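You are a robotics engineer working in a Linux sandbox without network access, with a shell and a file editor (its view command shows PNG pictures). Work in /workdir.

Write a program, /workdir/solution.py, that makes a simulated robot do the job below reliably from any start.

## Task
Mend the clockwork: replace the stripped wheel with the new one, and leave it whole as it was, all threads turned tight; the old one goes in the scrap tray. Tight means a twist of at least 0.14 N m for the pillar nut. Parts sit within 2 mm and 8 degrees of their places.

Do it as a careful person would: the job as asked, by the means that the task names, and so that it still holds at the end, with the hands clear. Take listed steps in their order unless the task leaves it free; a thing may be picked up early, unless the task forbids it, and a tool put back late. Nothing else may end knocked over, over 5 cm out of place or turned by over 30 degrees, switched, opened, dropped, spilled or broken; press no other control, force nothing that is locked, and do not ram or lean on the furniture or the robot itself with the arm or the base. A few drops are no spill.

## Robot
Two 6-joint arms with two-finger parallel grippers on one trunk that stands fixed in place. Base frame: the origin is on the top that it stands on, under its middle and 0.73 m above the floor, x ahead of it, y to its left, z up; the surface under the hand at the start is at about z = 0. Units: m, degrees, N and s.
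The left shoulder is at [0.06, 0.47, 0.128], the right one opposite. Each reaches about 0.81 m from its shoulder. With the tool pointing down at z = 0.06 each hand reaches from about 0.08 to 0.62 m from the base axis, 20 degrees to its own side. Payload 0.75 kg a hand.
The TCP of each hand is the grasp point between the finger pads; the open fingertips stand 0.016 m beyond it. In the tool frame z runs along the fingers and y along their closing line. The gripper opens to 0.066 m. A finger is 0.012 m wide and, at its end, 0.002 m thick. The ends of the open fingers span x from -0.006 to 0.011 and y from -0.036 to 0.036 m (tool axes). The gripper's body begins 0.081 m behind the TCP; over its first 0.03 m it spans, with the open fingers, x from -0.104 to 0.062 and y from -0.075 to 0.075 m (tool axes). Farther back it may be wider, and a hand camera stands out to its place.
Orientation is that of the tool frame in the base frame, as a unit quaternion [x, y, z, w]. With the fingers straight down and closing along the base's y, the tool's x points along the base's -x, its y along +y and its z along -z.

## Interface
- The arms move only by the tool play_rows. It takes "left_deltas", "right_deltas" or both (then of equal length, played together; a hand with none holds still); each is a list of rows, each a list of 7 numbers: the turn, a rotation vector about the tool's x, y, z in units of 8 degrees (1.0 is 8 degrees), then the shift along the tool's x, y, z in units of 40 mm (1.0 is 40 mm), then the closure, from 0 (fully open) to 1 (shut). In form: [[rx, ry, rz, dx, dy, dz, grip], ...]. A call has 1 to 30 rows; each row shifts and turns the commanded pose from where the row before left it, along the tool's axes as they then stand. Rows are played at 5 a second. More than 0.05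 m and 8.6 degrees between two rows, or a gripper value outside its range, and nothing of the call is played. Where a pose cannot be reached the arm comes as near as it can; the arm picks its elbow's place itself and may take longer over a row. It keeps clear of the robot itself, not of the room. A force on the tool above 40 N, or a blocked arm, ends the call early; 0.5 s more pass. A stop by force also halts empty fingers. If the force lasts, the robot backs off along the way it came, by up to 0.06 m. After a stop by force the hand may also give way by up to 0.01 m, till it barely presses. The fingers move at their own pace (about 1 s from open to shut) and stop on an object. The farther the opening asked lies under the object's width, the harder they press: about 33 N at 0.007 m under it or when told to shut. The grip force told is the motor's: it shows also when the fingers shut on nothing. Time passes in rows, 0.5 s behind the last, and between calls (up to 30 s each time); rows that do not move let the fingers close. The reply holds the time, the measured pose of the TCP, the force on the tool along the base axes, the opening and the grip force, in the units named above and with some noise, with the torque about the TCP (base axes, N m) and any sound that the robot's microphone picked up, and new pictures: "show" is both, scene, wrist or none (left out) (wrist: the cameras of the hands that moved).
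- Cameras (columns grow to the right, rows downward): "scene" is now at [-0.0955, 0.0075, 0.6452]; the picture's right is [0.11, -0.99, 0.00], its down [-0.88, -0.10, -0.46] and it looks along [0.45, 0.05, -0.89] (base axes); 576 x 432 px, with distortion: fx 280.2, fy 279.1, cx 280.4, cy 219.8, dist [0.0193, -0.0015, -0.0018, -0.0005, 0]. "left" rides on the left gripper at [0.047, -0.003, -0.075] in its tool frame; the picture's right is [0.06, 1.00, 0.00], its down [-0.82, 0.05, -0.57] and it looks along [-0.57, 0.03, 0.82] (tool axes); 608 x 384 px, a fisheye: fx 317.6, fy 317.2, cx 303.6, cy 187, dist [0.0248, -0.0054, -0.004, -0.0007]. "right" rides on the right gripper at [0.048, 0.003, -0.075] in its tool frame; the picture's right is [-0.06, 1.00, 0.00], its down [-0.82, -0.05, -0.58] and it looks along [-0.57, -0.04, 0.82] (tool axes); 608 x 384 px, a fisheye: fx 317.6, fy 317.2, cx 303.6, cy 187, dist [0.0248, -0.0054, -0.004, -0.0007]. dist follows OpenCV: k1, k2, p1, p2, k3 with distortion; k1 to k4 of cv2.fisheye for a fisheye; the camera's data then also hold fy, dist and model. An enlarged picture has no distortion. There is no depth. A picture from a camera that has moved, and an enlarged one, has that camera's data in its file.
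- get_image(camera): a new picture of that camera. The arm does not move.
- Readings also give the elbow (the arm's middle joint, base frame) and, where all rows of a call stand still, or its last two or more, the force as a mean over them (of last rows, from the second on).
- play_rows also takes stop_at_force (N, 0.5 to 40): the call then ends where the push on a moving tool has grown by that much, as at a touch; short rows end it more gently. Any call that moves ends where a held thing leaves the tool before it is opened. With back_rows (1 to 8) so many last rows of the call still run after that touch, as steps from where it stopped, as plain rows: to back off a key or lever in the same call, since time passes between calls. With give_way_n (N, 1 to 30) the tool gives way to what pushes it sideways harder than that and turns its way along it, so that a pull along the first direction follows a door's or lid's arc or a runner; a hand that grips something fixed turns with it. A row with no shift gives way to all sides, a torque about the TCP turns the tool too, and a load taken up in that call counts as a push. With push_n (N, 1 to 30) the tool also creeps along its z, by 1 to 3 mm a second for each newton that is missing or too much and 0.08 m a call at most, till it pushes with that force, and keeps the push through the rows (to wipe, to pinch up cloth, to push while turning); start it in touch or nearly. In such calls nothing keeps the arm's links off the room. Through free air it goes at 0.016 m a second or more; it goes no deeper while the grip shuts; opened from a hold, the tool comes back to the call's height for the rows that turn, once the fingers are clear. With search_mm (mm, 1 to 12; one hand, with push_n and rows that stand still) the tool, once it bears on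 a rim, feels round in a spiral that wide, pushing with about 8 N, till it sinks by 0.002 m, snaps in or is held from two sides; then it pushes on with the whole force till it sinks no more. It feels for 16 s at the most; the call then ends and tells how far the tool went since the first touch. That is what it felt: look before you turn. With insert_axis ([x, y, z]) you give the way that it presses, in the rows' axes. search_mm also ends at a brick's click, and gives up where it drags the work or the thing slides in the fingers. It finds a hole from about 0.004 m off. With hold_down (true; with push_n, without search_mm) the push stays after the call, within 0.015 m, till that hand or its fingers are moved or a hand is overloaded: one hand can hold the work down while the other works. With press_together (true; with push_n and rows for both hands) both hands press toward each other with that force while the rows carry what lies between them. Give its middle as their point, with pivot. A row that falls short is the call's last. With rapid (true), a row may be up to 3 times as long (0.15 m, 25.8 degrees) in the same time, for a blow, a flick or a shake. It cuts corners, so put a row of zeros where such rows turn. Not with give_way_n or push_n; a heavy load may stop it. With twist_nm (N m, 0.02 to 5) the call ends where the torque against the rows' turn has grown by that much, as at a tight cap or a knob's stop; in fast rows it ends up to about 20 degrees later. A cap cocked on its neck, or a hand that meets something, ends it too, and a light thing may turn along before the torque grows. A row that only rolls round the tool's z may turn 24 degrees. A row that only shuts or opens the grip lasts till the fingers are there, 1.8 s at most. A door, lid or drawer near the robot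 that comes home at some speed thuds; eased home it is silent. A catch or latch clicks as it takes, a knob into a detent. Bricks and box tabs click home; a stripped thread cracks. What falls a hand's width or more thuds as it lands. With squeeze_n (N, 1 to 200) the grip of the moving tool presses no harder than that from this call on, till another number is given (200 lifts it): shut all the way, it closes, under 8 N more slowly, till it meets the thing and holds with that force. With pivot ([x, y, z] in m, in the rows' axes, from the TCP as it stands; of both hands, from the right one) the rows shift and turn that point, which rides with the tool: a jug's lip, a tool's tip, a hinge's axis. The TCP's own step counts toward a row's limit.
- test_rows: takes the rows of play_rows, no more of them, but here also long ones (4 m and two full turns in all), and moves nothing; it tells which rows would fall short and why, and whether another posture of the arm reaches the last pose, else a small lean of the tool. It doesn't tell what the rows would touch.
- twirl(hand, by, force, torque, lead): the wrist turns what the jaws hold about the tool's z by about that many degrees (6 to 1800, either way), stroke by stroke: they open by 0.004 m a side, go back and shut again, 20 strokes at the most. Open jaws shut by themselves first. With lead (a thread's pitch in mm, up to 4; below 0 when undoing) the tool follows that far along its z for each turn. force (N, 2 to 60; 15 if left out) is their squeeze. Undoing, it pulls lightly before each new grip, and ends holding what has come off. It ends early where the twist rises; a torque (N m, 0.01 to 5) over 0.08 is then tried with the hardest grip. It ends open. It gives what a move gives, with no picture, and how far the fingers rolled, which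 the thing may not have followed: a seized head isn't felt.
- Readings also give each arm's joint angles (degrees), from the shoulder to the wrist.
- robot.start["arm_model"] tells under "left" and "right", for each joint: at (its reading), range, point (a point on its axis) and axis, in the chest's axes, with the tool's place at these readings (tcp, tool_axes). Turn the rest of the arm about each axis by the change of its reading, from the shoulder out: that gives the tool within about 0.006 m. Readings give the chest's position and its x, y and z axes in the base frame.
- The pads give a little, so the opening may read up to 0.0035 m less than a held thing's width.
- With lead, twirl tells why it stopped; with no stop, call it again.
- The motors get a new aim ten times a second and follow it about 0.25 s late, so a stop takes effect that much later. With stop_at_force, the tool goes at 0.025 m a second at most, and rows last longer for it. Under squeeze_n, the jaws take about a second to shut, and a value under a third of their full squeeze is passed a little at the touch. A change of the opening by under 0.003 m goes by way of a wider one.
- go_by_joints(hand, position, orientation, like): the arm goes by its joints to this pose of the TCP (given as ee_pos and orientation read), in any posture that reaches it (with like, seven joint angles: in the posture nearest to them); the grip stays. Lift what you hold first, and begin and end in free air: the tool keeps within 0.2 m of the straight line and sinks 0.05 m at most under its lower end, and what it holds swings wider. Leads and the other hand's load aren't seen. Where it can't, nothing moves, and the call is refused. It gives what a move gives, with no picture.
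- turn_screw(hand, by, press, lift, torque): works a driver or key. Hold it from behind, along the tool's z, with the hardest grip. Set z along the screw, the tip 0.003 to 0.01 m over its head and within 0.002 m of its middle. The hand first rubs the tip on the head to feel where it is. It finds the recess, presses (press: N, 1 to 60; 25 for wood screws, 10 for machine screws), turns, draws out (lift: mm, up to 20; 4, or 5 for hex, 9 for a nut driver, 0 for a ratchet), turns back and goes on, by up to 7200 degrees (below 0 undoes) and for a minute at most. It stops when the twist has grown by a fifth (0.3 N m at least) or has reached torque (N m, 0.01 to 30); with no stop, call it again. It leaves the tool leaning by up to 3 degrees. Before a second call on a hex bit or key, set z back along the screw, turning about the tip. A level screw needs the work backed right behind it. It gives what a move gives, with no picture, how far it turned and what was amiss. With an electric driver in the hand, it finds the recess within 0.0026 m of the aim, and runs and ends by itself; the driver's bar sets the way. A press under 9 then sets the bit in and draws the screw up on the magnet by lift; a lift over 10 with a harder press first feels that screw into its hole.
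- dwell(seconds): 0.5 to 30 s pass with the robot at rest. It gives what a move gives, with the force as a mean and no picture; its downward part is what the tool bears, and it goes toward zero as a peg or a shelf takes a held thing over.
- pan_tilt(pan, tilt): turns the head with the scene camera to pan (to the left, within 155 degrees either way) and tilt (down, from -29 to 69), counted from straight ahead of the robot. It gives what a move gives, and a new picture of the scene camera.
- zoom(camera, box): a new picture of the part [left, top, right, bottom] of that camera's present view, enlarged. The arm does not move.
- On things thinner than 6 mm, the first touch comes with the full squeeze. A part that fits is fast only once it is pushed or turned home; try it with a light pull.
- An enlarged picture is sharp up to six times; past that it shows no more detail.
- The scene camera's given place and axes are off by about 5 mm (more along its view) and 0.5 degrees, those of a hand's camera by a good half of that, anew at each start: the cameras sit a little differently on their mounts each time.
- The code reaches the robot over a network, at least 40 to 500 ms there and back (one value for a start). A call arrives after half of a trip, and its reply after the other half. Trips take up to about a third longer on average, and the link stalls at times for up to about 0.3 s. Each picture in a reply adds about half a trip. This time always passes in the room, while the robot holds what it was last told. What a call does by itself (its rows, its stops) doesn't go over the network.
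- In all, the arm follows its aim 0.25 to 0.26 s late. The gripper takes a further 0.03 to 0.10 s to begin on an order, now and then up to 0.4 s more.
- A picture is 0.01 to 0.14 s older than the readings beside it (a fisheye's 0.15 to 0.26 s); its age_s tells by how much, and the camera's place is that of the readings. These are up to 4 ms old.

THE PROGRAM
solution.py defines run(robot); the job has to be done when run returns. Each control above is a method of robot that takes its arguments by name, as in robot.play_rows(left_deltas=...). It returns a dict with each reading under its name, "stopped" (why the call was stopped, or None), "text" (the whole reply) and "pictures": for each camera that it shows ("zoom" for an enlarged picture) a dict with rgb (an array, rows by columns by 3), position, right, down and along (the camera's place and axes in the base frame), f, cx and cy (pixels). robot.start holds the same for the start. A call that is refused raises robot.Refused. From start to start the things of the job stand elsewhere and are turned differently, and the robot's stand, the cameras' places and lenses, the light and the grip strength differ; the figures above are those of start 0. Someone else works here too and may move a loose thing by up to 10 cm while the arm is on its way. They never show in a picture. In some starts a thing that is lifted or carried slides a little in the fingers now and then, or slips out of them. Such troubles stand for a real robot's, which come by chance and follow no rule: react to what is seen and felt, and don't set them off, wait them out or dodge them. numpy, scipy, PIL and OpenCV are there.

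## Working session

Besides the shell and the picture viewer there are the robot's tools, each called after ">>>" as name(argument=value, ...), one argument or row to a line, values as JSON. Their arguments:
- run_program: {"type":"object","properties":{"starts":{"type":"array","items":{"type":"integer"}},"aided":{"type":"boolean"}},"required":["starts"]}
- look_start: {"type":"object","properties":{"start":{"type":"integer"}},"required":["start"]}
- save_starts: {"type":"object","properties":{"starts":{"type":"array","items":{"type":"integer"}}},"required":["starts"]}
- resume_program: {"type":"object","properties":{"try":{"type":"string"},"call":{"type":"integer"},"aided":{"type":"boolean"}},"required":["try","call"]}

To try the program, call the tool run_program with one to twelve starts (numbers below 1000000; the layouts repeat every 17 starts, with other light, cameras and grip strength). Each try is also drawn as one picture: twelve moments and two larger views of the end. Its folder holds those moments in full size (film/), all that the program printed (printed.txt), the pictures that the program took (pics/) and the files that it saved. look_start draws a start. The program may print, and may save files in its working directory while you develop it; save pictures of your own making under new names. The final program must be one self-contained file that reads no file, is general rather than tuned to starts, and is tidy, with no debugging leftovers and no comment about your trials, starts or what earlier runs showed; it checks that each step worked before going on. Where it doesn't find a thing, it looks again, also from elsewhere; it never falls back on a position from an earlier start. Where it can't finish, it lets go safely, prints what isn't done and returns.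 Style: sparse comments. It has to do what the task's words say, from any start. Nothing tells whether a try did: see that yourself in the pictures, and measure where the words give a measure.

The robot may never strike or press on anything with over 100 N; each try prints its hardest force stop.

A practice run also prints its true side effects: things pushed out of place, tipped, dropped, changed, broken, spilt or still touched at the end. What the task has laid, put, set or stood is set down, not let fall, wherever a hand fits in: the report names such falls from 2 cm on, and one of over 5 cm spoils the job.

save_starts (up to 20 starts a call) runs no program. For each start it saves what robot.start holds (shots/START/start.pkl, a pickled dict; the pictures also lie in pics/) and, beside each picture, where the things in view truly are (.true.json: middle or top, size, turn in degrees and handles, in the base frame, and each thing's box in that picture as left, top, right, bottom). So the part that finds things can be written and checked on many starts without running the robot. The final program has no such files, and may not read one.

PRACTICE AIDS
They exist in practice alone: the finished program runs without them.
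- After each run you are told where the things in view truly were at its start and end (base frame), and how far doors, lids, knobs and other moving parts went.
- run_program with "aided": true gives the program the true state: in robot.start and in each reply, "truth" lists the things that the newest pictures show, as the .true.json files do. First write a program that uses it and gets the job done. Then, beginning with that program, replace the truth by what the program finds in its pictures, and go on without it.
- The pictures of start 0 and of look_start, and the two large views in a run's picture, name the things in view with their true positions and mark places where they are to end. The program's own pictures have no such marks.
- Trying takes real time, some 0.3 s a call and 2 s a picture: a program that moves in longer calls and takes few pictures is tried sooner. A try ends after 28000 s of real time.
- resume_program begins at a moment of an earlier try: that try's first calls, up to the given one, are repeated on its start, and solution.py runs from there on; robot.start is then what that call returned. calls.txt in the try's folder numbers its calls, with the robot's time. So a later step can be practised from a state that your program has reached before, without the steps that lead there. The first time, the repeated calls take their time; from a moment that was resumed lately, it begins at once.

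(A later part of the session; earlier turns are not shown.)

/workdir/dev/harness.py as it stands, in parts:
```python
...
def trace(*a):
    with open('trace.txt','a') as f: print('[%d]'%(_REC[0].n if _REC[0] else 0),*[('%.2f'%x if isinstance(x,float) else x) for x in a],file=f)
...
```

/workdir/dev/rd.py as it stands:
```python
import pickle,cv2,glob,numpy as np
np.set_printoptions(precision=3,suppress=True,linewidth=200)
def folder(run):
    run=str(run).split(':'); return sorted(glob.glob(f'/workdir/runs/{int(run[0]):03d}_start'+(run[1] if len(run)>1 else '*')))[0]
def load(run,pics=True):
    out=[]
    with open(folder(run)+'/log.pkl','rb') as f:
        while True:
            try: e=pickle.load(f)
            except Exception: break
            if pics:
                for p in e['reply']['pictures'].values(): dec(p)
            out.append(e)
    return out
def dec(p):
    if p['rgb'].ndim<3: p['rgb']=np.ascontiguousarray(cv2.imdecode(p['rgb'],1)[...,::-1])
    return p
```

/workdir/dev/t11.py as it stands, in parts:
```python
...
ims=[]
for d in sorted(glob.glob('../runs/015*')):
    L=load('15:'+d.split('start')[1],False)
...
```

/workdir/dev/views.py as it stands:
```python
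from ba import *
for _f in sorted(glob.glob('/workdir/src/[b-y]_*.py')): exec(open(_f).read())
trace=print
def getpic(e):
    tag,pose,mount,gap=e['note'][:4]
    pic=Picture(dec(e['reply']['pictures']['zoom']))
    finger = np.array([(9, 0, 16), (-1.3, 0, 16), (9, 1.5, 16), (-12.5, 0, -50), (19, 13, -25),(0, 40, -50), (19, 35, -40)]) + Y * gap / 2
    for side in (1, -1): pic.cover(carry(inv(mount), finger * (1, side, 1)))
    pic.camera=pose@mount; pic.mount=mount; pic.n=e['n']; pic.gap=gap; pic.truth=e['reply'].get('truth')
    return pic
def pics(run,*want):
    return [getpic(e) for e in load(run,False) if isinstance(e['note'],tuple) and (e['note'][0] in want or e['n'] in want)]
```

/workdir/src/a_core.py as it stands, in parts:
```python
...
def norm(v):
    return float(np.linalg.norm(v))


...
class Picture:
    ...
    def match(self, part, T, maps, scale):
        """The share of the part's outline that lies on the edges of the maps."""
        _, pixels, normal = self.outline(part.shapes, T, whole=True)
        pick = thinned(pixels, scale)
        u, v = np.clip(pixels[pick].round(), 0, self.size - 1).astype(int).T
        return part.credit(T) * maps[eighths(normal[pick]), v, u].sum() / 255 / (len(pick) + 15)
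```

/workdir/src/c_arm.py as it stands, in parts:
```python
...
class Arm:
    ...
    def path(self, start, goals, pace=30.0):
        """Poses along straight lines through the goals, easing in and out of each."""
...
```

View /workdir/runs/032_start102/film.png

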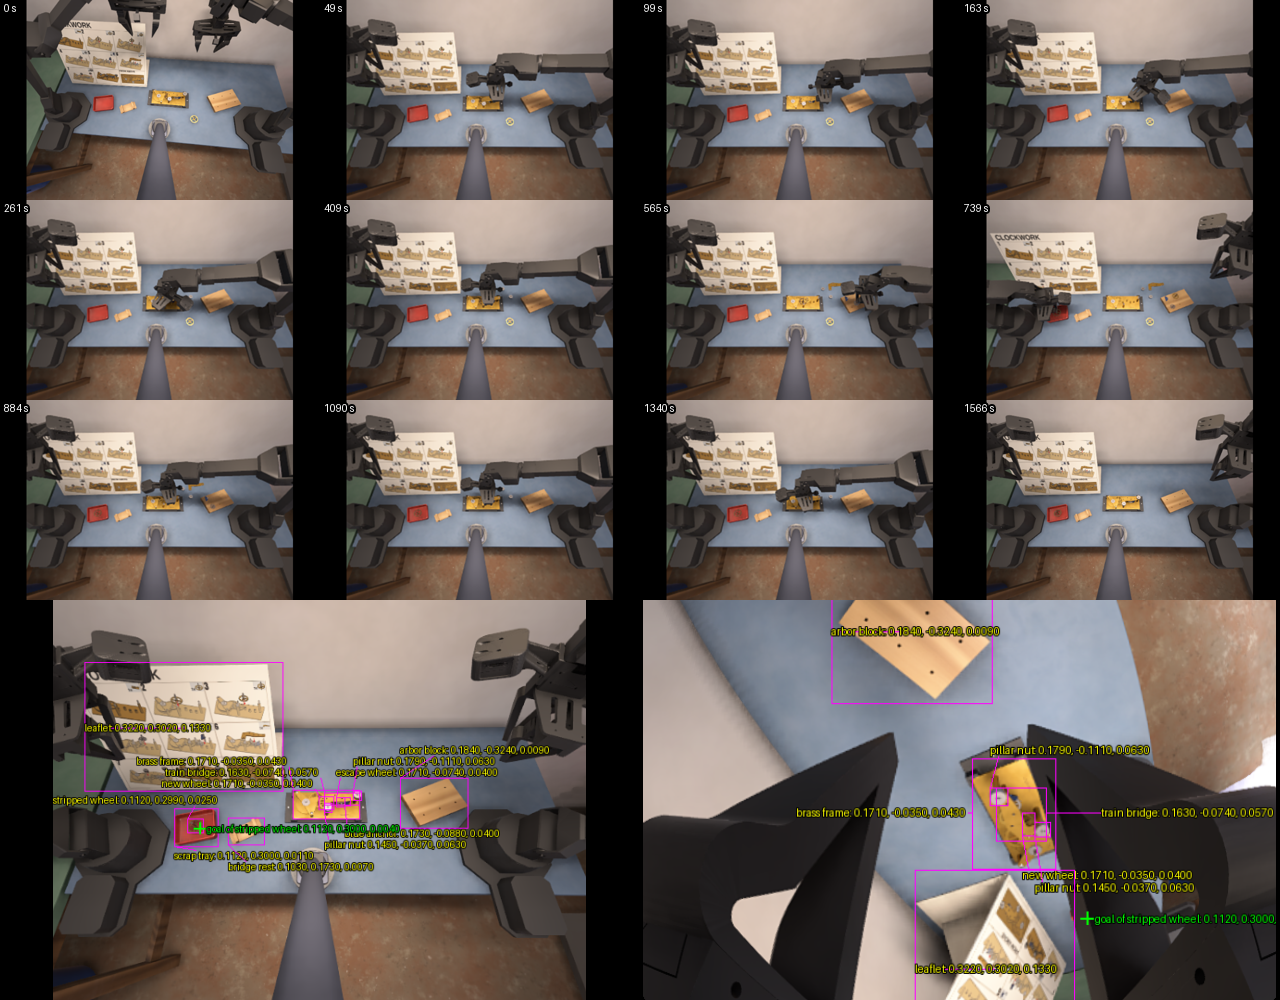

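```bash
cd /workdir/runs; for s in 93 94 95 96 97 98 99 100 101 102 103 104; do echo "== $s: pan_tilt at $(grep pan_tilt 032_start$s/calls.txt | awk '{print $1}' | tr '\n' ' ')  joints at $(grep go_by 032_start$s/calls.txt | awk '{print $1}' | tr '\n' ' ') pics $(ls 032_start$s/pics/*.png | wc -l)"; done; ls 032_start102/pics | grep png | tr '\n' ' '; cat ../dev/mv.py; cat ../dev/tru.py; cat ../dev/dr.py
```

```text
== 93: pan_tilt at 7 205 476 877 924 961 981 1022 1093   joints at 3 4 204 876  pics 193
== 94: pan_tilt at 7 430 609   joints at 3 4  pics 135
== 95: pan_tilt at 7 450   joints at 3 4  pics 123
== 96: pan_tilt at 7 488   joints at 3 4  pics 134
== 97: pan_tilt at 7 429   joints at 3 4  pics 120
== 98: pan_tilt at 7 436   joints at 3 4  pics 125
== 99: pan_tilt at 7 405   joints at 3 4  pics 120
== 100: pan_tilt at 7 466 680   joints at 3 4  pics 132
== 101: pan_tilt at 7 420   joints at 3 4  pics 119
== 102: pan_tilt at 7 409   joints at 3 4  pics 120
== 103: pan_tilt at 7 394   joints at 3 4  pics 119
== 104: pan_tilt at 7 458 649   joints at 3 4  pics 131
000_left.png 000_right.png 000_scene.png 006_zoom.png 007_zoom.png 009_scene.png 010_zoom.png 011_zoom.png 012_zoom.png 013_zoom.png 014_zoom.png 016_zoom.png 017_zoom.png 019_zoom.png 023_zoom.png 028_zoom.png 032_zoom.png 104_zoom.png 107_zoom.png 112_zoom.png 124_zoom.png 129_zoom.png 133_zoom.png 209_zoom.png 213_zoom.png 218_zoom.png 231_zoom.png 235_zoom.png 239_zoom.png 243_zoom.png 247_zoom.png 249_zoom.png 251_zoom.png 253_zoom.png 258_zoom.png 262_zoom.png 272_zoom.png 277_zoom.png 281_zoom.png 286_zoom.png 290_zoom.png 294_zoom.png 297_zoom.png 301_zoom.png 317_zoom.png 321_zoom.png 325_zoom.png 333_zoom.png 337_zoom.png 341_zoom.png 344_zoom.png 351_zoom.png 364_zoom.png 369_zoom.png 372_zoom.png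 377_zoom.png 381_zoom.png 385_zoom.png 389_zoom.png 395_zoom.png 414_zoom.png 417_zoom.png 421_zoom.png 424_zoom.png 429_zoom.png 434_zoom.png 439_zoom.png 442_zoom.png 459_scene.png 460_zoom.png 461_zoom.png 465_zoom.png 469_zoom.png 480_zoom.png 483_zoom.png 489_zoom.png 504_zoom.png 508_zoom.png 514_zoom.png 519_zoom.png 522_zoom.png 525_zoom.png 528_zoom.png 537_zoom.png 551_zoom.png 555_zoom.png 559_zoom.png 564_zoom.png 567_zoom.png 570_zoom.png 574_zoom.png 578_zoom.png 592_zoom.png 596_zoom.png 600_zoom.png 607_zoom.png 611_zoom.png 614_zoom.png 617_zoom.png 622_zoom.png 637_zoom.png 641_zoom.png 645_zoom.png 656_zoom.png 659_zoom.png 661_zoom.png 679_zoom.png 683_zoom.png 686_zoom.png 693_zoom.png 696_zoom.png 699_zoom.png 842_zoom.png 846_zoom.png 850_zoom.png 862_zoom.png 865_zoom.png 869_zoom.png 955_zoom.png 958_zoom.png # mv.py run:start:call ... : hand pictures side by side, with the held part as believed
from views import *
from vis import draw
import sys
SH={'anchor':ANCHOR,'bridge':BRIDGE,'escape wheel':ESCAPE_WHEEL,'fourth wheel':FOURTH_WHEEL,'new wheel':THIRD_WHEEL,'stripped wheel':THIRD_WHEEL,'near nut':NUT,'far nut':NUT}
ims=[];C={}
for a in sys.argv[1:]:
    run,n=a.rsplit(':',1); L=C.get(run) or C.setdefault(run,load(run,False))
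    e=[e for e in L if e['name']=='zoom' and e['n']>=int(n)][0]
    p=Picture(dec(e['reply']['pictures']['zoom'])); it=[]
    if isinstance(e['note'],tuple):
        p=getpic(e)
        if e['note'][4]: it=[(SH[e['note'][4]],inv(p.mount)@e['note'][5])]
    im=cv2.resize(draw(p,it),(400,400*p.size[1]//p.size[0]),interpolation=cv2.INTER_AREA); im=cv2.copyMakeBorder(im,0,400-len(im),0,0,0)
    cv2.putText(im,'%s:%d'%(run,e['n']),(3,14),0,.5,(255,255,0),1); ims.append(im)
while len(ims)%4 and len(ims)>4: ims.append(0*ims[0])
cv2.imwrite('../pics/a.png',np.vstack([np.hstack(ims[k:k+4]) for k in range(0,len(ims),4)])[...,::-1])
import sys
from rd import *
last=None
for e in load(sys.argv[1],False):
    if int(sys.argv[3])<=e['n']<=int(sys.argv[4]):
        cur=[(np.round(np.array(t['centre'])*1e3).astype(int).tolist(),t['yaw'],t['tilt']) for t in e['reply'].get('truth') or [] if sys.argv[2] in t['name'] and 'centre' in t]
        if cur and cur!=last: print(e['n'],*cur,e['reply'].get('right_finger_gap'),end=' | '); last=cur
print()
# dr.py run:start : steps, drops, where things landed, troubles
import sys,re; from rd import *
for run in sys.argv[1:]:
    out=[];last=None
    for l in open(folder(run)+'/trace.txt'):
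        l=re.sub(' +',' ',l.strip()); n=l.split()[0]
        if '=== DROP' in l: out.append('\n'+n+' DROP '+l.split('DROP ')[1].split('[')[0]+str(np.array(l.split('[')[-1][:-1].split(),float).round().astype(int)))
        elif '=== STEP' in l and ' drop ' not in l: out.append(n+' '.join(l.split()[4:6]).replace('take_off','off').replace('put_',''))
        elif 'TROUBLE' in l and 'dropped' not in l: out.append('!'+re.sub('the |right | wheel','',l.split('TROUBLE ')[1])[:48].replace('is not where it should be','missing'))
        elif 'GIVEN' in l: out.append('GIVEN UP')
        elif ' true [' in l:
            t=l.split('true ')[1].replace('.','')
            if t!=last: out.append('@'+t); last=t
    print('==',run,*out)
```

```bash
cd /workdir/dev; cat > sheet.py <<'E'
# sheet.py folder cols size n... (a-b for ranges) : contact sheet of a try's own pictures
import sys,glob,cv2,numpy as np,os
d='../runs/'+sys.argv[1]+'/pics/'; cols,S=int(sys.argv[2]),int(sys.argv[3])
F=sorted(glob.glob(d+'*.png'),key=lambda f:int(os.path.basename(f).split('_')[0])); ims=[]
for a in sys.argv[4:]:
    lo,hi=(map(int,a.split('-')) if '-' in a else (int(a),int(a)))
    for f in F:
        n=int(os.path.basename(f).split('_')[0])
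        if lo<=n<=hi:
            im=cv2.imread(f); k=S/max(im.shape[:2]); im=cv2.resize(im,None,fx=k,fy=k,interpolation=cv2.INTER_AREA)
            im=cv2.copyMakeBorder(im,0,S-im.shape[0],0,S-im.shape[1],0); cv2.putText(im,str(n),(3,14),0,.5,(0,255,255),1); ims.append(im)
while len(ims)%cols: ims.append(0*ims[0])
cv2.imwrite('../pics/a.png',np.vstack([np.hstack(ims[k:k+cols]) for k in range(0,len(ims),cols)])); print(len(ims))
E
python3 sheet.py 032_start102 4 330 297 537 574 578 607 611 617 622 656 661 955 958
```

```text
12
```

View /workdir/pics/a.png

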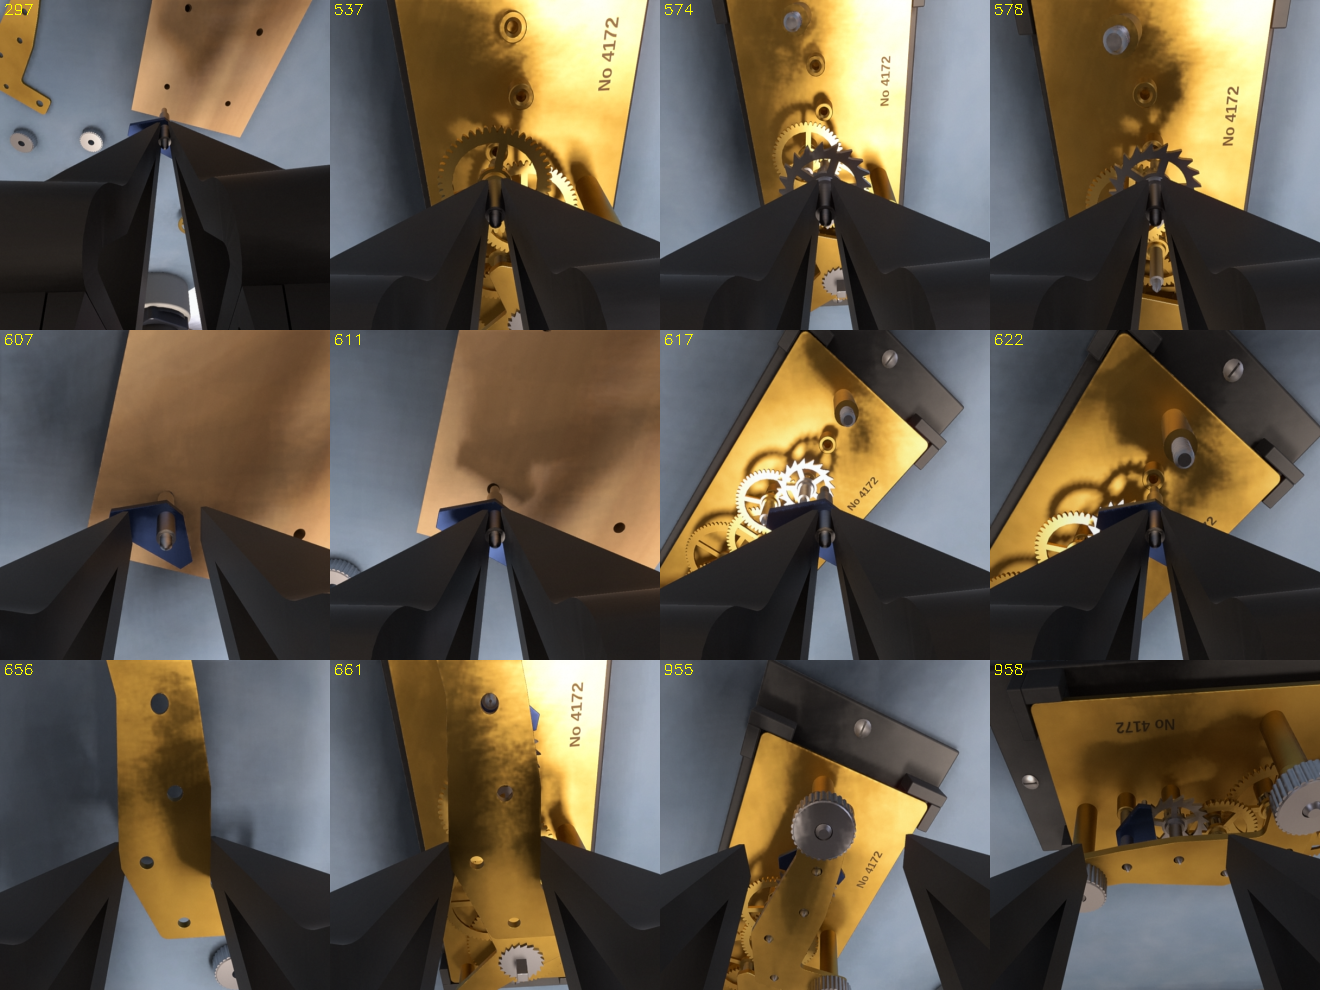

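```bash
cd /workdir/dev; cat rd.py | head -40; cat > yw.py <<'E'
# yw.py run:start... : yaw history of wheels while they stand in the frame
import sys
from rd import *
for run in sys.argv[1:]:
    L=load(run,False); home={}; out={}
    for e in L:
        for t in e['reply'].get('truth') or []:
            if 'centre' not in t or not any(k in t['name'] for k in('wheel','anchor')): continue
            c=np.array(t['centre'])*1e3; n=t['name']
            home.setdefault(n,c); h=home.get('stripped wheel',c) if n=='new wheel' else home[n]
            if n!='stripped wheel' and e['n']>400 and np.linalg.norm(c-h)<8:
                o=out.setdefault(n,[])
                if not o or abs(o[-1][1]-t['yaw'])>1.5: o.append((e['n'],t['yaw']))
    print(run,' | '.join(n.split()[0]+' '+' '.join('%d:%d'%x for x in o) for n,o in out.items()))
E
python3 yw.py $(for s in 81 82 83 84 85 86 87 88 89 90 91 92; do echo 31:$s; done); ls ../runs | tr '\n' ' ' | tail -c 900
```

```text
import pickle,cv2,glob,numpy as np
np.set_printoptions(precision=3,suppress=True,linewidth=200)
def folder(run):
    run=str(run).split(':'); return sorted(glob.glob(f'/workdir/runs/{int(run[0]):03d}_start'+(run[1] if len(run)>1 else '*')))[0]
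def load(run,pics=True):
    out=[]
    with open(folder(run)+'/log.pkl','rb') as f:
        while True:
            try: e=pickle.load(f)
            except Exception: break
            if pics:
                for p in e['reply']['pictures'].values(): dec(p)
            out.append(e)
    return out
def dec(p):
    if p['rgb'].ndim<3: p['rgb']=np.ascontiguousarray(cv2.imdecode(p['rgb'],1)[...,::-1])
    return p
31:81 new 485:90 | fourth 534:-91 | escape 587:-91 | blue 625:-91 882:-88
31:82 new 455:0 | fourth 496:-90 | escape 534:-91 | blue 580:-91 675:-89
31:83 new 490:90 | fourth 529:-91 | escape 569:-91 | blue 608:-90
31:84 new 462:-90 | fourth 512:-90 | escape 556:-90 | blue 601:-91 794:-89
31:85 new 437:90 | fourth 484:-91 | escape 531:-90 | blue 569:-91
31:86 new 431:90 | fourth 470:-90 | escape 509:-91 | blue 552:-90
31:87 new 454:0 | fourth 495:-90 | escape 540:-92 742:-90 | blue 586:-90
31:88 new 468:90 | fourth 507:-91 | escape 555:-89 | blue 594:-91
31:89 new 495:0 | fourth 536:-91 | escape 576:-90 | blue 619:-91
31:90 new 476:90 | fourth 523:-90 | escape 562:-90 | blue 607:-90
31:91 new 494:171 | fourth 546:-89 | escape 588:-91 | blue 628:-90
31:92 new 478:-89 | fourth 526:-90 | escape 579:-90 | blue 625:-91
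8_start0 019_start0 020_start0 021_start28 021_start31 021_start35 021_start36 022_start37 022_start38 022_start39 022_start45 023_start40 023_start41 023_start42 023_start43 024_start44 024_start46 024_start47 024_start48 024_start49 024_start50 024_start54 024_start62 025_start47 025_start51 025_start52 025_start53 026_start55 026_start56 026_start57 026_start64 027_start58 027_start59 027_start60 027_start61 027_start63 027_start65 027_start66 027_start67 028_start68 028_start72 028_start75 028_start80 029_start73 029_start75 029_start78 029_start80 030_start73 030_start75 030_start77 030_start78 031_start81 031_start82 031_start83 031_start84 031_start85 031_start86 031_start87 031_start88 031_start89 031_start90 031_start91 031_start92 032_start100 032_start101 032_start102 032_start103 032_start104 032_start93 032_start94 032_start95 032_start96 032_start97 032_start98 032_start99 
```

```bash
cd /workdir/dev; for s in 93 94 100 104; do echo "$s: $(ls ../runs/032_start$s/pics | grep scene.png | tr '\n' ' ')"; done; ls ../runs/032_start93/pics | grep png | sort -n | sed 's/_zoom.png//; s/.png//' | tr '\n' ' '
```

```text
93: 000_scene.png 008_scene.png 1019_scene.png 1039_scene.png 1080_scene.png 1152_scene.png 239_scene.png 523_scene.png 934_scene.png 982_scene.png 
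94: 000_scene.png 008_scene.png 478_scene.png 663_scene.png 
100: 000_scene.png 008_scene.png 515_scene.png 735_scene.png 
104: 000_scene.png 008_scene.png 506_scene.png 703_scene.png 
000_left 000_right 000_scene 006 007 008_scene 009 010 011 012 013 014 015 019 024 028 112 117 121 137 142 145 230 234 239_scene 240 241 242 243 244 245 246 250 255 257 269 273 288 292 296 306 309 311 313 315 317 320 324 336 340 345 351 355 358 361 367 380 385 388 394 398 403 407 413 430 434 437 445 449 455 458 463 477 481 485 489 494 498 504 507 523_scene 524 525 529 533 541 544 549 560 564 567 572 575 578 582 588 611 616 621 626 629 632 635 639 654 658 663 668 671 674 677 682 703 707 711 725 728 731 751 755 760 768 771 775 908 912 917 928 934_scene 935 936 937 938 939 940 941 942 943 944 948 952 956 966 969 982_scene 983 984 988 993 1000 1003 1008 1019_scene 1020 1021 1022 1023 1026 1039_scene 1040 1041 1045 1049 1053 1064 1067 1080_scene 1081 1082 1083 1084 1085 1086 1090 1094 1099 1112 1136 1152_scene 1153 1154 1155 1156 1157 1158 1159 1163 1168 1177 1180 1184 1315 1318 
```

```bash
cd /workdir/dev; python3 sheet.py 032_start93 6 230 230-273 908-1184
```

```text
84
```

View /workdir/pics/a.png

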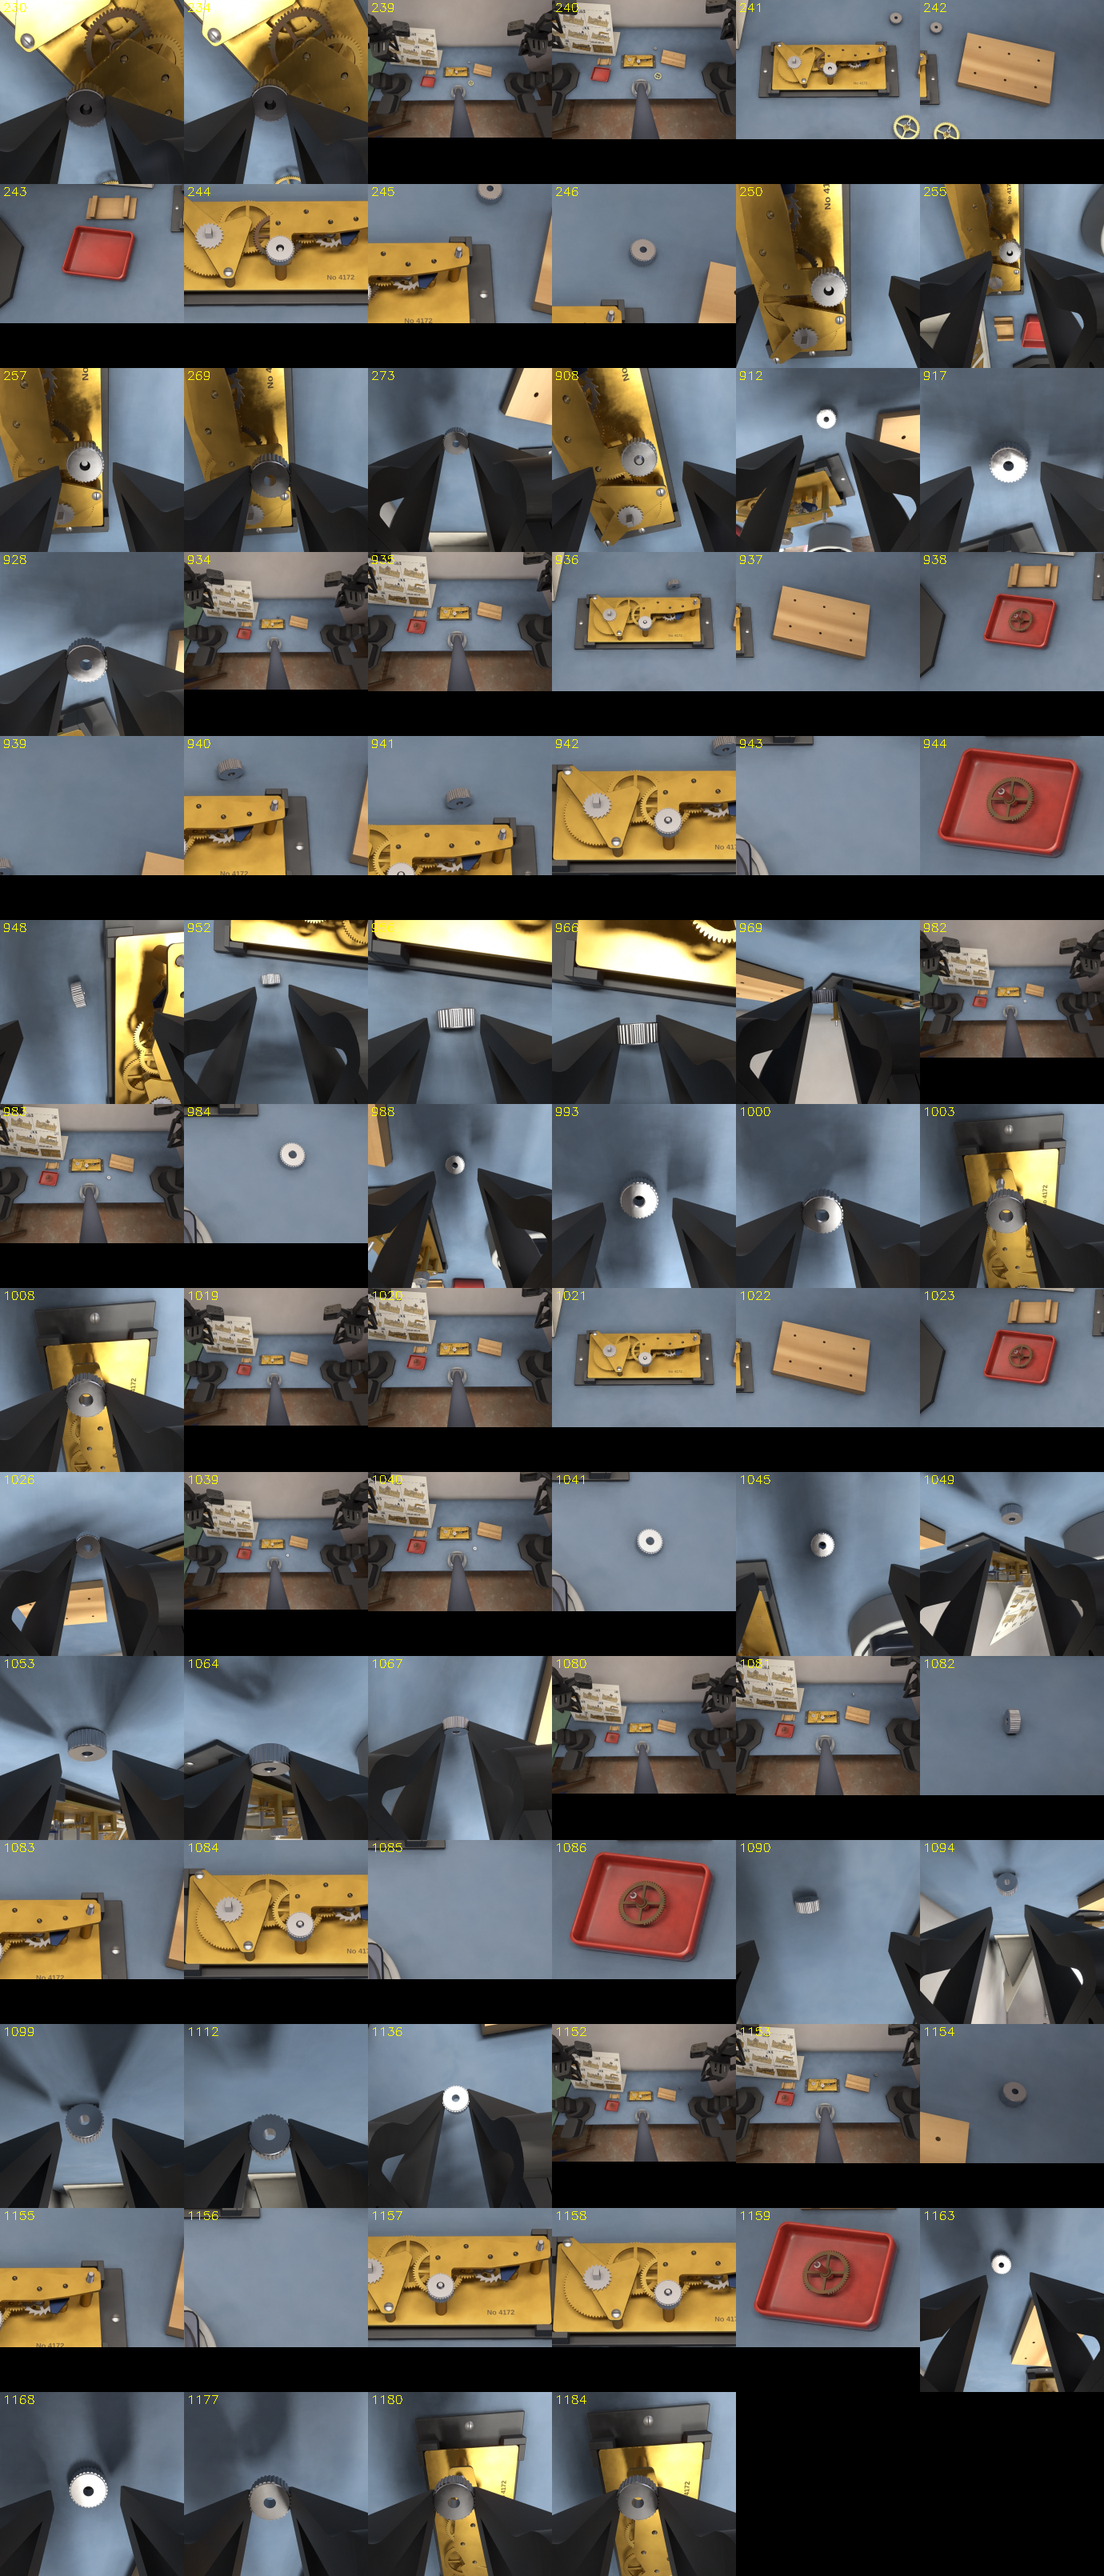

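```bash
cd /workdir/dev; python3 sheet.py 032_start94 8 170 650-700 >/dev/null; cp ../pics/a.png ../pics/s1.png; python3 sheet.py 032_start100 8 170 712-765 >/dev/null; cp ../pics/a.png ../pics/s2.png; python3 sheet.py 032_start104 8 170 680-735 > /dev/null; python3 -c "
import cv2,numpy as np
a=[cv2.imread('../pics/%s.png'%n) for n in('s1','s2','a')]
cv2.imwrite('../pics/a.png',np.vstack([cv2.copyMakeBorder(x,0,10,0,0,0,value=(255,255,255)) for x in a]))"
```

```text
(no output)
```

View /workdir/pics/a.png

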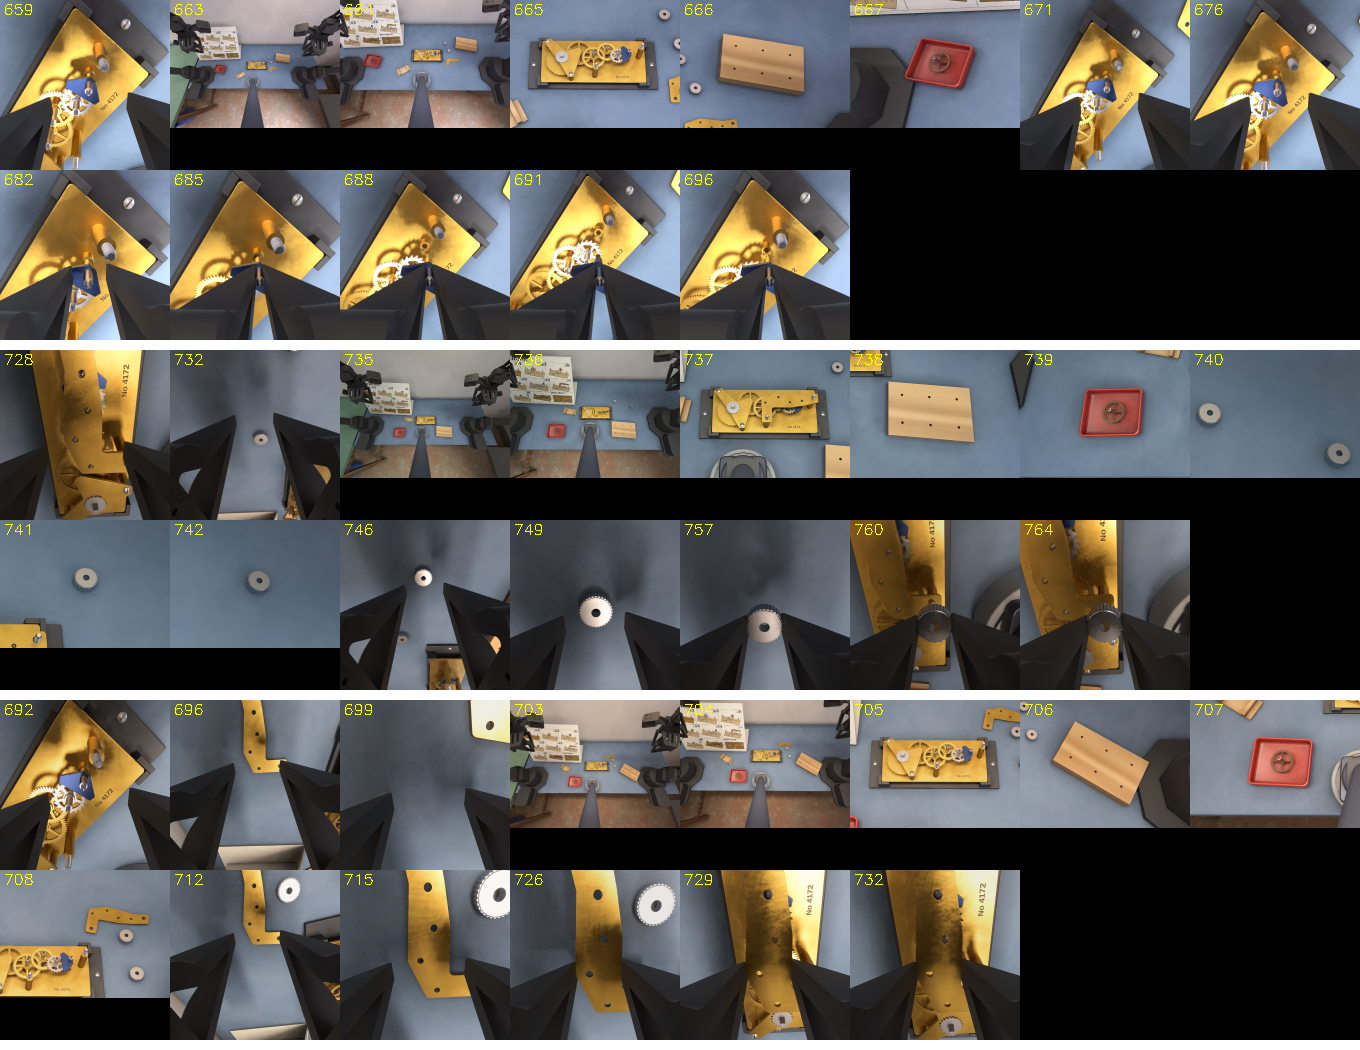

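```bash
cd /workdir/dev; python3 - <<'E'
import cv2,numpy as np
ims=[]
for n in (333,337,364,555,559,564,567,592, 381,385,414,508,514,519,522,551):
    im=cv2.imread('../runs/032_start102/pics/%03d_zoom.png'%n); h,w=im.shape[:2]
    im=cv2.resize(im[h//8:h*6//8,w*3//16:w*13//16],(330,330),interpolation=cv2.INTER_AREA); im=np.uint8(255*(im/255.)**.7); cv2.putText(im,str(n),(3,14),0,.5,(0,255,255),1); ims.append(im)
cv2.imwrite('../pics/a.png',np.vstack([np.hstack(ims[k:k+4]) for k in range(0,16,4)]))
E
```

```text
(no output)
```

View /workdir/pics/a.png

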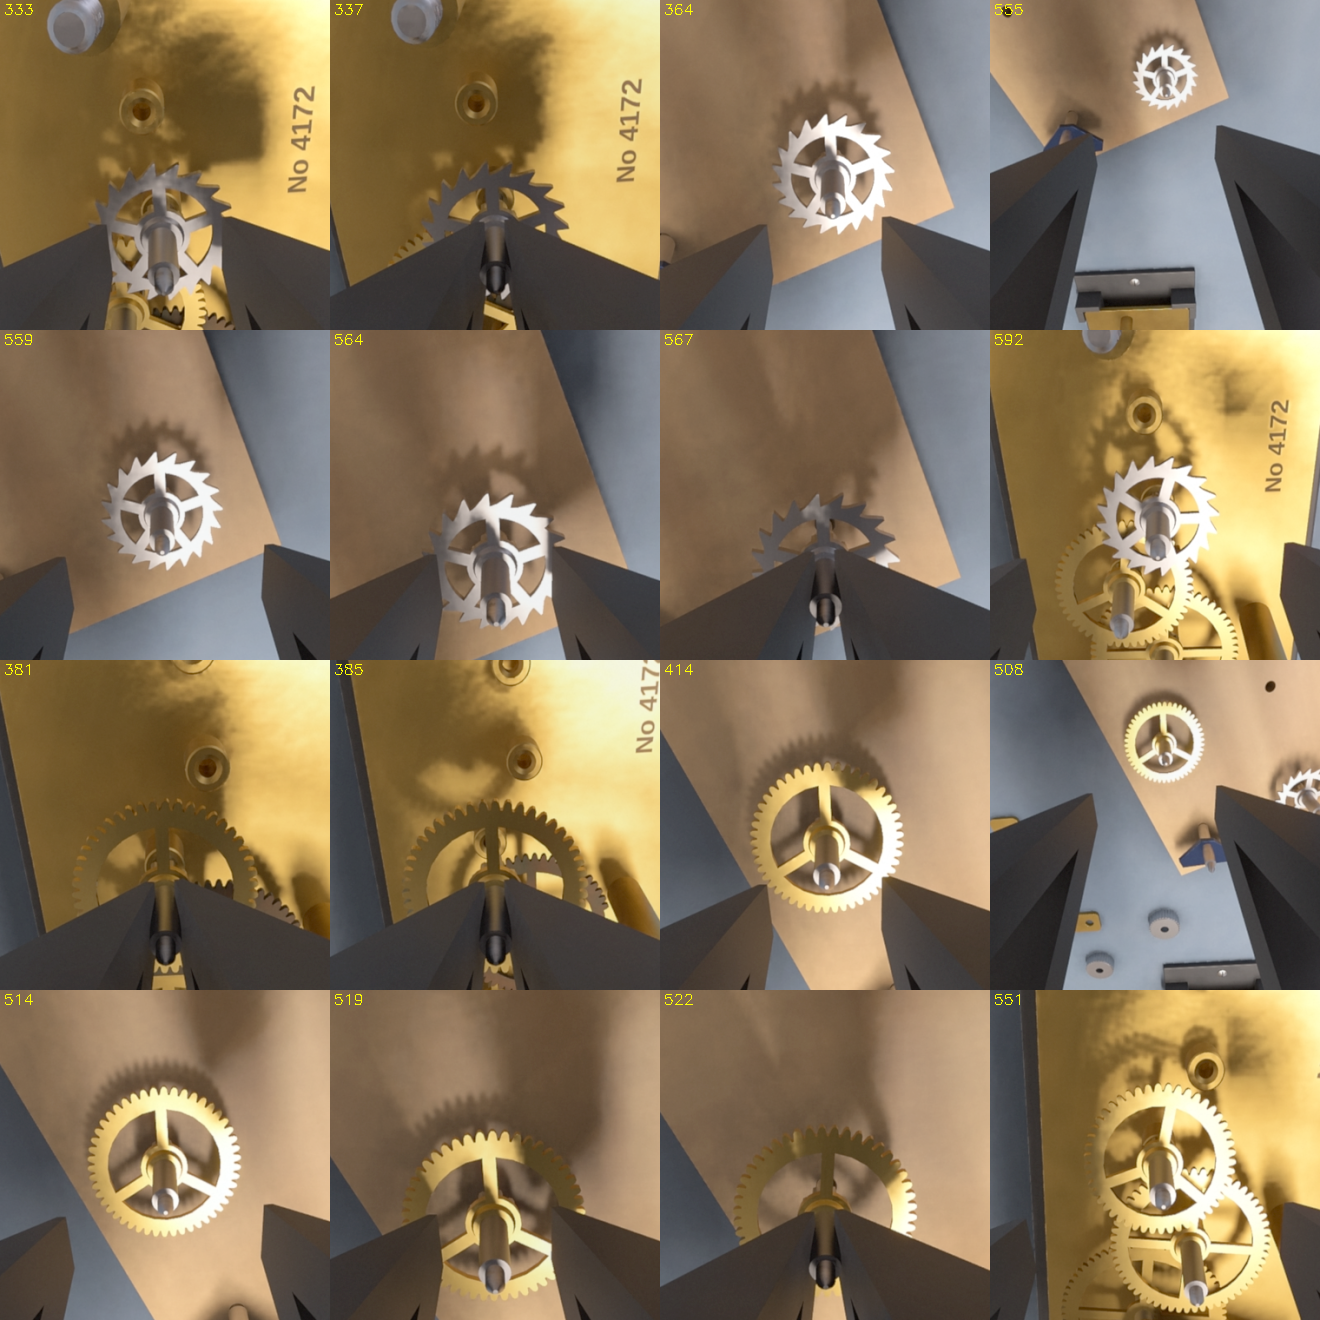

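```bash
cd /workdir/dev; cat views.py; grep -n "trace" ../src/f_job.py | cut -c1-170; grep -n -i "sits" ../runs/031_start91/trace.txt | cut -c1-200
```

```text
from ba import *
for _f in sorted(glob.glob('/workdir/src/[b-y]_*.py')): exec(open(_f).read())
trace=print
def getpic(e):
    tag,pose,mount,gap=e['note'][:4]
    pic=Picture(dec(e['reply']['pictures']['zoom']))
    finger = np.array([(9, 0, 16), (-1.3, 0, 16), (9, 1.5, 16), (-12.5, 0, -50), (19, 13, -25),(0, 40, -50), (19, 35, -40)]) + Y * gap / 2
    for side in (1, -1): pic.cover(carry(inv(mount), finger * (1, side, 1)))
    pic.camera=pose@mount; pic.mount=mount; pic.n=e['n']; pic.gap=gap; pic.truth=e['reply'].get('truth')
    return pic
def pics(run,*want):
    return [getpic(e) for e in load(run,False) if isinstance(e['note'],tuple) and (e['note'][0] in want or e['n'] in want)]
54:        trace("hunt", part.name, np.array(near), fit.score, carry(fit.pose, part.middle), tilt_of(fit.pose), heading(fit.pose[:3, 2]))
72:            trace("oblong", thing.name, fit.score, fit.pose[:3, 3], heading(fit.pose[:3, 0]), tilt_of(fit.pose))
91:        trace("fell back", fit.score)
206:                trace("easiest", k, hands[k][:3, 3], arm.yaw_of(hands[k]), 180 - tilt_of(hands[k]), self.bench.clearance(hands[k]))
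230:        trace("held", part.name, fit.score, step_between(part.local, fit.pose), other.score, step_between(part.local, other.pose), arm.gap)
245:        trace("fix", fit.score, step_between(arm.pose, pose))
254:        trace("see", thing.name, fit.score, step_between(thing.pose, fit.pose), fit.pose[:3, 3], tilt_of(fit.pose), heading(fit.pose[:3, 0]))
315:        trace("closed", part.name, arm.gap)
400:        trace("free by", (inv(under.pose) @ arm.pose)[2, 3] - height)
419:            trace("slid", carry(bridge.pose, bridge.guides)[:, 2] - BRIDGE_LOW, step, bridge.lean, arm.read[2, 3] - arm.pose[2, 3] - unseen, (carry(inv(self.frame.pos
428:            trace("straighten", tilt_of(part.pose))
476:            trace("inserted", part.name, left_over); tr(part.name.split()[-1])
496:        trace("set down", part.name, part.pose[:3, 3])
583:        trace("stroke ends", ends)
609:        trace("wound", end - start, arm.gap, twist, arm.push, carry(arm.pose, PINCH)[2], [(t["yaw"], t["foot_top_z"][0]) for t in _REC[0].truth or [] if "nut" in t["n
641:        trace("tightened", friction, np.array(twists[-12:]), len(twists) - 4, held); tr("nut")
714:            trace("heights", carry(part.local, lifted(BUSHES + PILLARS, 0))[:, 2] - BRIDGE_LOW)
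722:        trace("off", off[:3, 3], tilt_of(off), heading(off[:3, 0]))
793:                trace_step(self, action, part)
797:                trace("TROUBLE", trouble); tr("wheel", "anchor", "train", "nut", "block", "tray")
```

```bash
cd /workdir/dev; cat > yw2.py <<'E'
# measured spin after release against the true one
import sys,re,glob
from rd import *
P={'new wheel':90,'fourth wheel':120,'escape wheel':72,'anchor':360}
w=lambda d,p:(d+p/2)%p-p/2
rows=[]
for d in sorted(glob.glob('../runs/02[2-9]_*')+glob.glob('../runs/031_*')):
    run='%d:%s'%(int(d.split('/')[-1][:3]),d.split('start')[1])
    try: T=open(d+'/trace.txt').read().split('\n'); L=load(run,False)
    except Exception as e: continue
    name=None
    for l in T:
        l=re.sub(' +',' ',l.strip())
        m=re.match(r'\[(\d+)\].* see (new wheel|fourth wheel|escape wheel|anchor|near nut|far nut) ',l)
        if m: name=m[2]
        m=re.match(r'\[(\d+)\].* off \[.*\] (\S+) (\S+)',l)
        if m and name in P:
            t=[t for e in L if e['n']<=int(m[1]) for t in e['reply'].get('truth') or [] if name in t['name'] and 'yaw' in t]
            if t: rows.append((run,name,w(float(m[3]),P[name]),w(t[-1]['yaw']+90,P[name])))
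for n in P:
    a=np.array([r[2:] for r in rows if r[1]==n]); e=a[:,0]-a[:,1]
    print(n,len(a),'error mean %.1f sd %.1f max %.1f'%(e.mean(),e.std(),abs(e).max()),[(r[0],round(r[2]),round(r[3])) for r in rows if r[1]==n and max(abs(r[2]),abs(r[3]))>3.5])
E
python3 yw2.py; grep -h "tightened" ../runs/031_start*/trace.txt | awk '{print $NF}' | sort -n | tr '\n' ' '
```

```text
new wheel 39 error mean -2.2 sd 9.3 max 41.9 [('23:40', -12, -12), ('24:50', -30, -30), ('26:55', 0, 32), ('26:56', 0, -13), ('26:57', 0, 42), ('26:64', 0, 24), ('31:91', -9, -9)]
fourth wheel 57 error mean -0.2 sd 3.3 max 24.5 [('28:75', -15, 10), ('29:75', -4, -4), ('29:75', 0, -4), ('29:80', 4, 4), ('29:80', 0, 4)]
escape wheel 53 error mean -0.2 sd 3.4 max 24.7 [('24:54', -4, -4), ('28:75', 3, 28), ('29:73', 6, 5), ('29:75', 10, 10), ('29:80', -25, -26)]
anchor 55 error mean 0.1 sd 3.3 max 24.3 [('28:75', 5, 29), ('29:73', -7, -7), ('29:75', 8, 7)]
0.26 0.26 0.26 0.26 0.26 0.26 0.26 0.27 0.27 0.27 0.27 0.27 0.27 0.27 0.27 0.27 0.27 0.28 0.28 0.28 0.28 0.28 0.29 0.30 
```

```bash
cd /workdir/dev; for r in 26:55 26:57; do python3 yw.py $r; grep -n -E " off \[" ../runs/026_start${r#*:}/trace.txt | head -2 | cut -c1-120; python3 tru.py $r "new wheel" 0 700 | cut -c1-500; done; python3 yw.py 28:75; python3 tru.py 28:75 "brass frame" 0 3000 | cut -c1-400; python3 tru.py 29:80 "escape" 400 3000 | tail -c 500; sed -n '/def put_back/,/def check_train/p' ../src/f_job.py; cat ed.py
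```

```text
26:55 fourth 401:-90 | escape 401:-90 | blue 401:-90 845:-101 846:-99 866:-92
242:[240] off [ 0.07  0.1  -0.2 ] 0.35 0.52
246:[243] off [-0.09  0.32  0.04] 1.05 0.47
0 ([280, -68, 21], 32.0, 0) 0.0659 | 
26:57 fourth 401:-90 | escape 401:-90 | blue 401:-90
276:[286] off [-0.04 -0.02 -0.17] 0.74 0.58
280:[289] off [-0.1   0.11 -0.01] 0.42 0.19
0 ([330, -28, 21], -138.0, 0) 0.0661 | 
28:75 fourth 401:-90 | escape 401:-90 | blue 401:-91
0 ([171, 65, 43], -90.0, 0) 0.066 | 595 ([172, -68, 40], -64.0, 9) 0.0244 | 632 ([172, -68, 41], -64.0, 8) 0.0244 | 633 ([171, -68, 42], -65.0, 7) 0.0244 | 634 ([171, -69, 40], -65.0, 8) 0.0244 | 
400 ([172, 26, 40], -90.0, 1) 0.0 | 426 ([172, 26, 40], -91.0, 2) 0.0402 | 429 ([173, 26, 40], -92.0, 3) 0.0402 | 432 ([174, 28, 40], -88.0, 8) 0.0262 | 433 ([173, 26, 41], -66.0, 7) 0.0254 | 434 ([172, 26, 40], -44.0, 1) 0.0246 | 518 ([172, 26, 40], -44.0, 0) 0.0244 | 665 ([172, 26, 40], -42.0, 1) 0.0331 | 
    def put_back(self, part):
        arm, is_nut = self.right, isinstance(part, Nut)
        if is_nut and part.on is self.frame:
            self.reach_for(arm, part)
        else:
            self.take(part)
            if part.on is not arm or not part.is_held_square:
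                return  # it has to be put down and taken anew
            seat = shift(z=(THREAD_TOP - BRIDGE_TOP) * is_nut) @ part.home
            if part.period < 360:
                seat = seat @ turn(Z, 180 - heading(inv(part.local)[:3, 1]))
            self.easiest(arm, [self.frame.pose @ seat @ inv(part.local)])
            self.bridge_tried |= part is self.bridge
            self.insert(arm, self.frame, seat)
        tight = not is_nut or self.screw_on(part)
        arm.rise(28 if isinstance(part, Arbor) else 22)
        part.seated = tight and self.sits_home(arm, part)
        if not part.seated:
            if is_nut:
                part.local = part.home
                self.unscrew(part)
            raise Trouble(f"the {part.name} does not sit in its place")

    def sits_home(self, arm, part):
        arm.open_to(44)
        picture = self.fix(arm)
        if part is self.bridge:
            self.see_bridge(picture)
            trace("heights", carry(part.local, lifted(BUSHES + PILLARS, 0))[:, 2] - BRIDGE_LOW)
            return carry(part.local, lifted(BUSHES + PILLARS, 0))[:, 2].max() < BRIDGE_LOW + 1.6
        if isinstance(part, Nut):
            poses = [self.frame.pose @ shift(z=z) @ part.home for z in (0, 2, 4)]
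            self.see(part, picture, poses, (0.2, 0.2, 2, 0.5, 0.5, 1), 1)
        else:
            self.see_standing(part, picture)
        off = inv(part.home) @ part.local
        trace("off", off[:3, 3], tilt_of(off), heading(off[:3, 0]))
        return norm(off[:3, 3]) < 2.6 and tilt_of(off) < 2.2 and (part.period < 360 or abs(heading(off[:3, 0])) < 4.5)

    def check_train(self, bridge):
def sub(path,old,new,count=1):
    p='/workdir/src/'+path; s=open(p).read()
    assert s.count(old)>=1,(path,old[:60])
    assert count!=1 or s.count(old)==1,('many',path,old[:60])
    open(p,'w').write(s.replace(old,new))
def between(path,start,end,new):
    p='/workdir/src/'+path; s=open(p).read(); a=s.index(start); b=s.index(end,a+1) if end else len(s)
    open(p,'w').write(s[:a]+new+s[b:])
```

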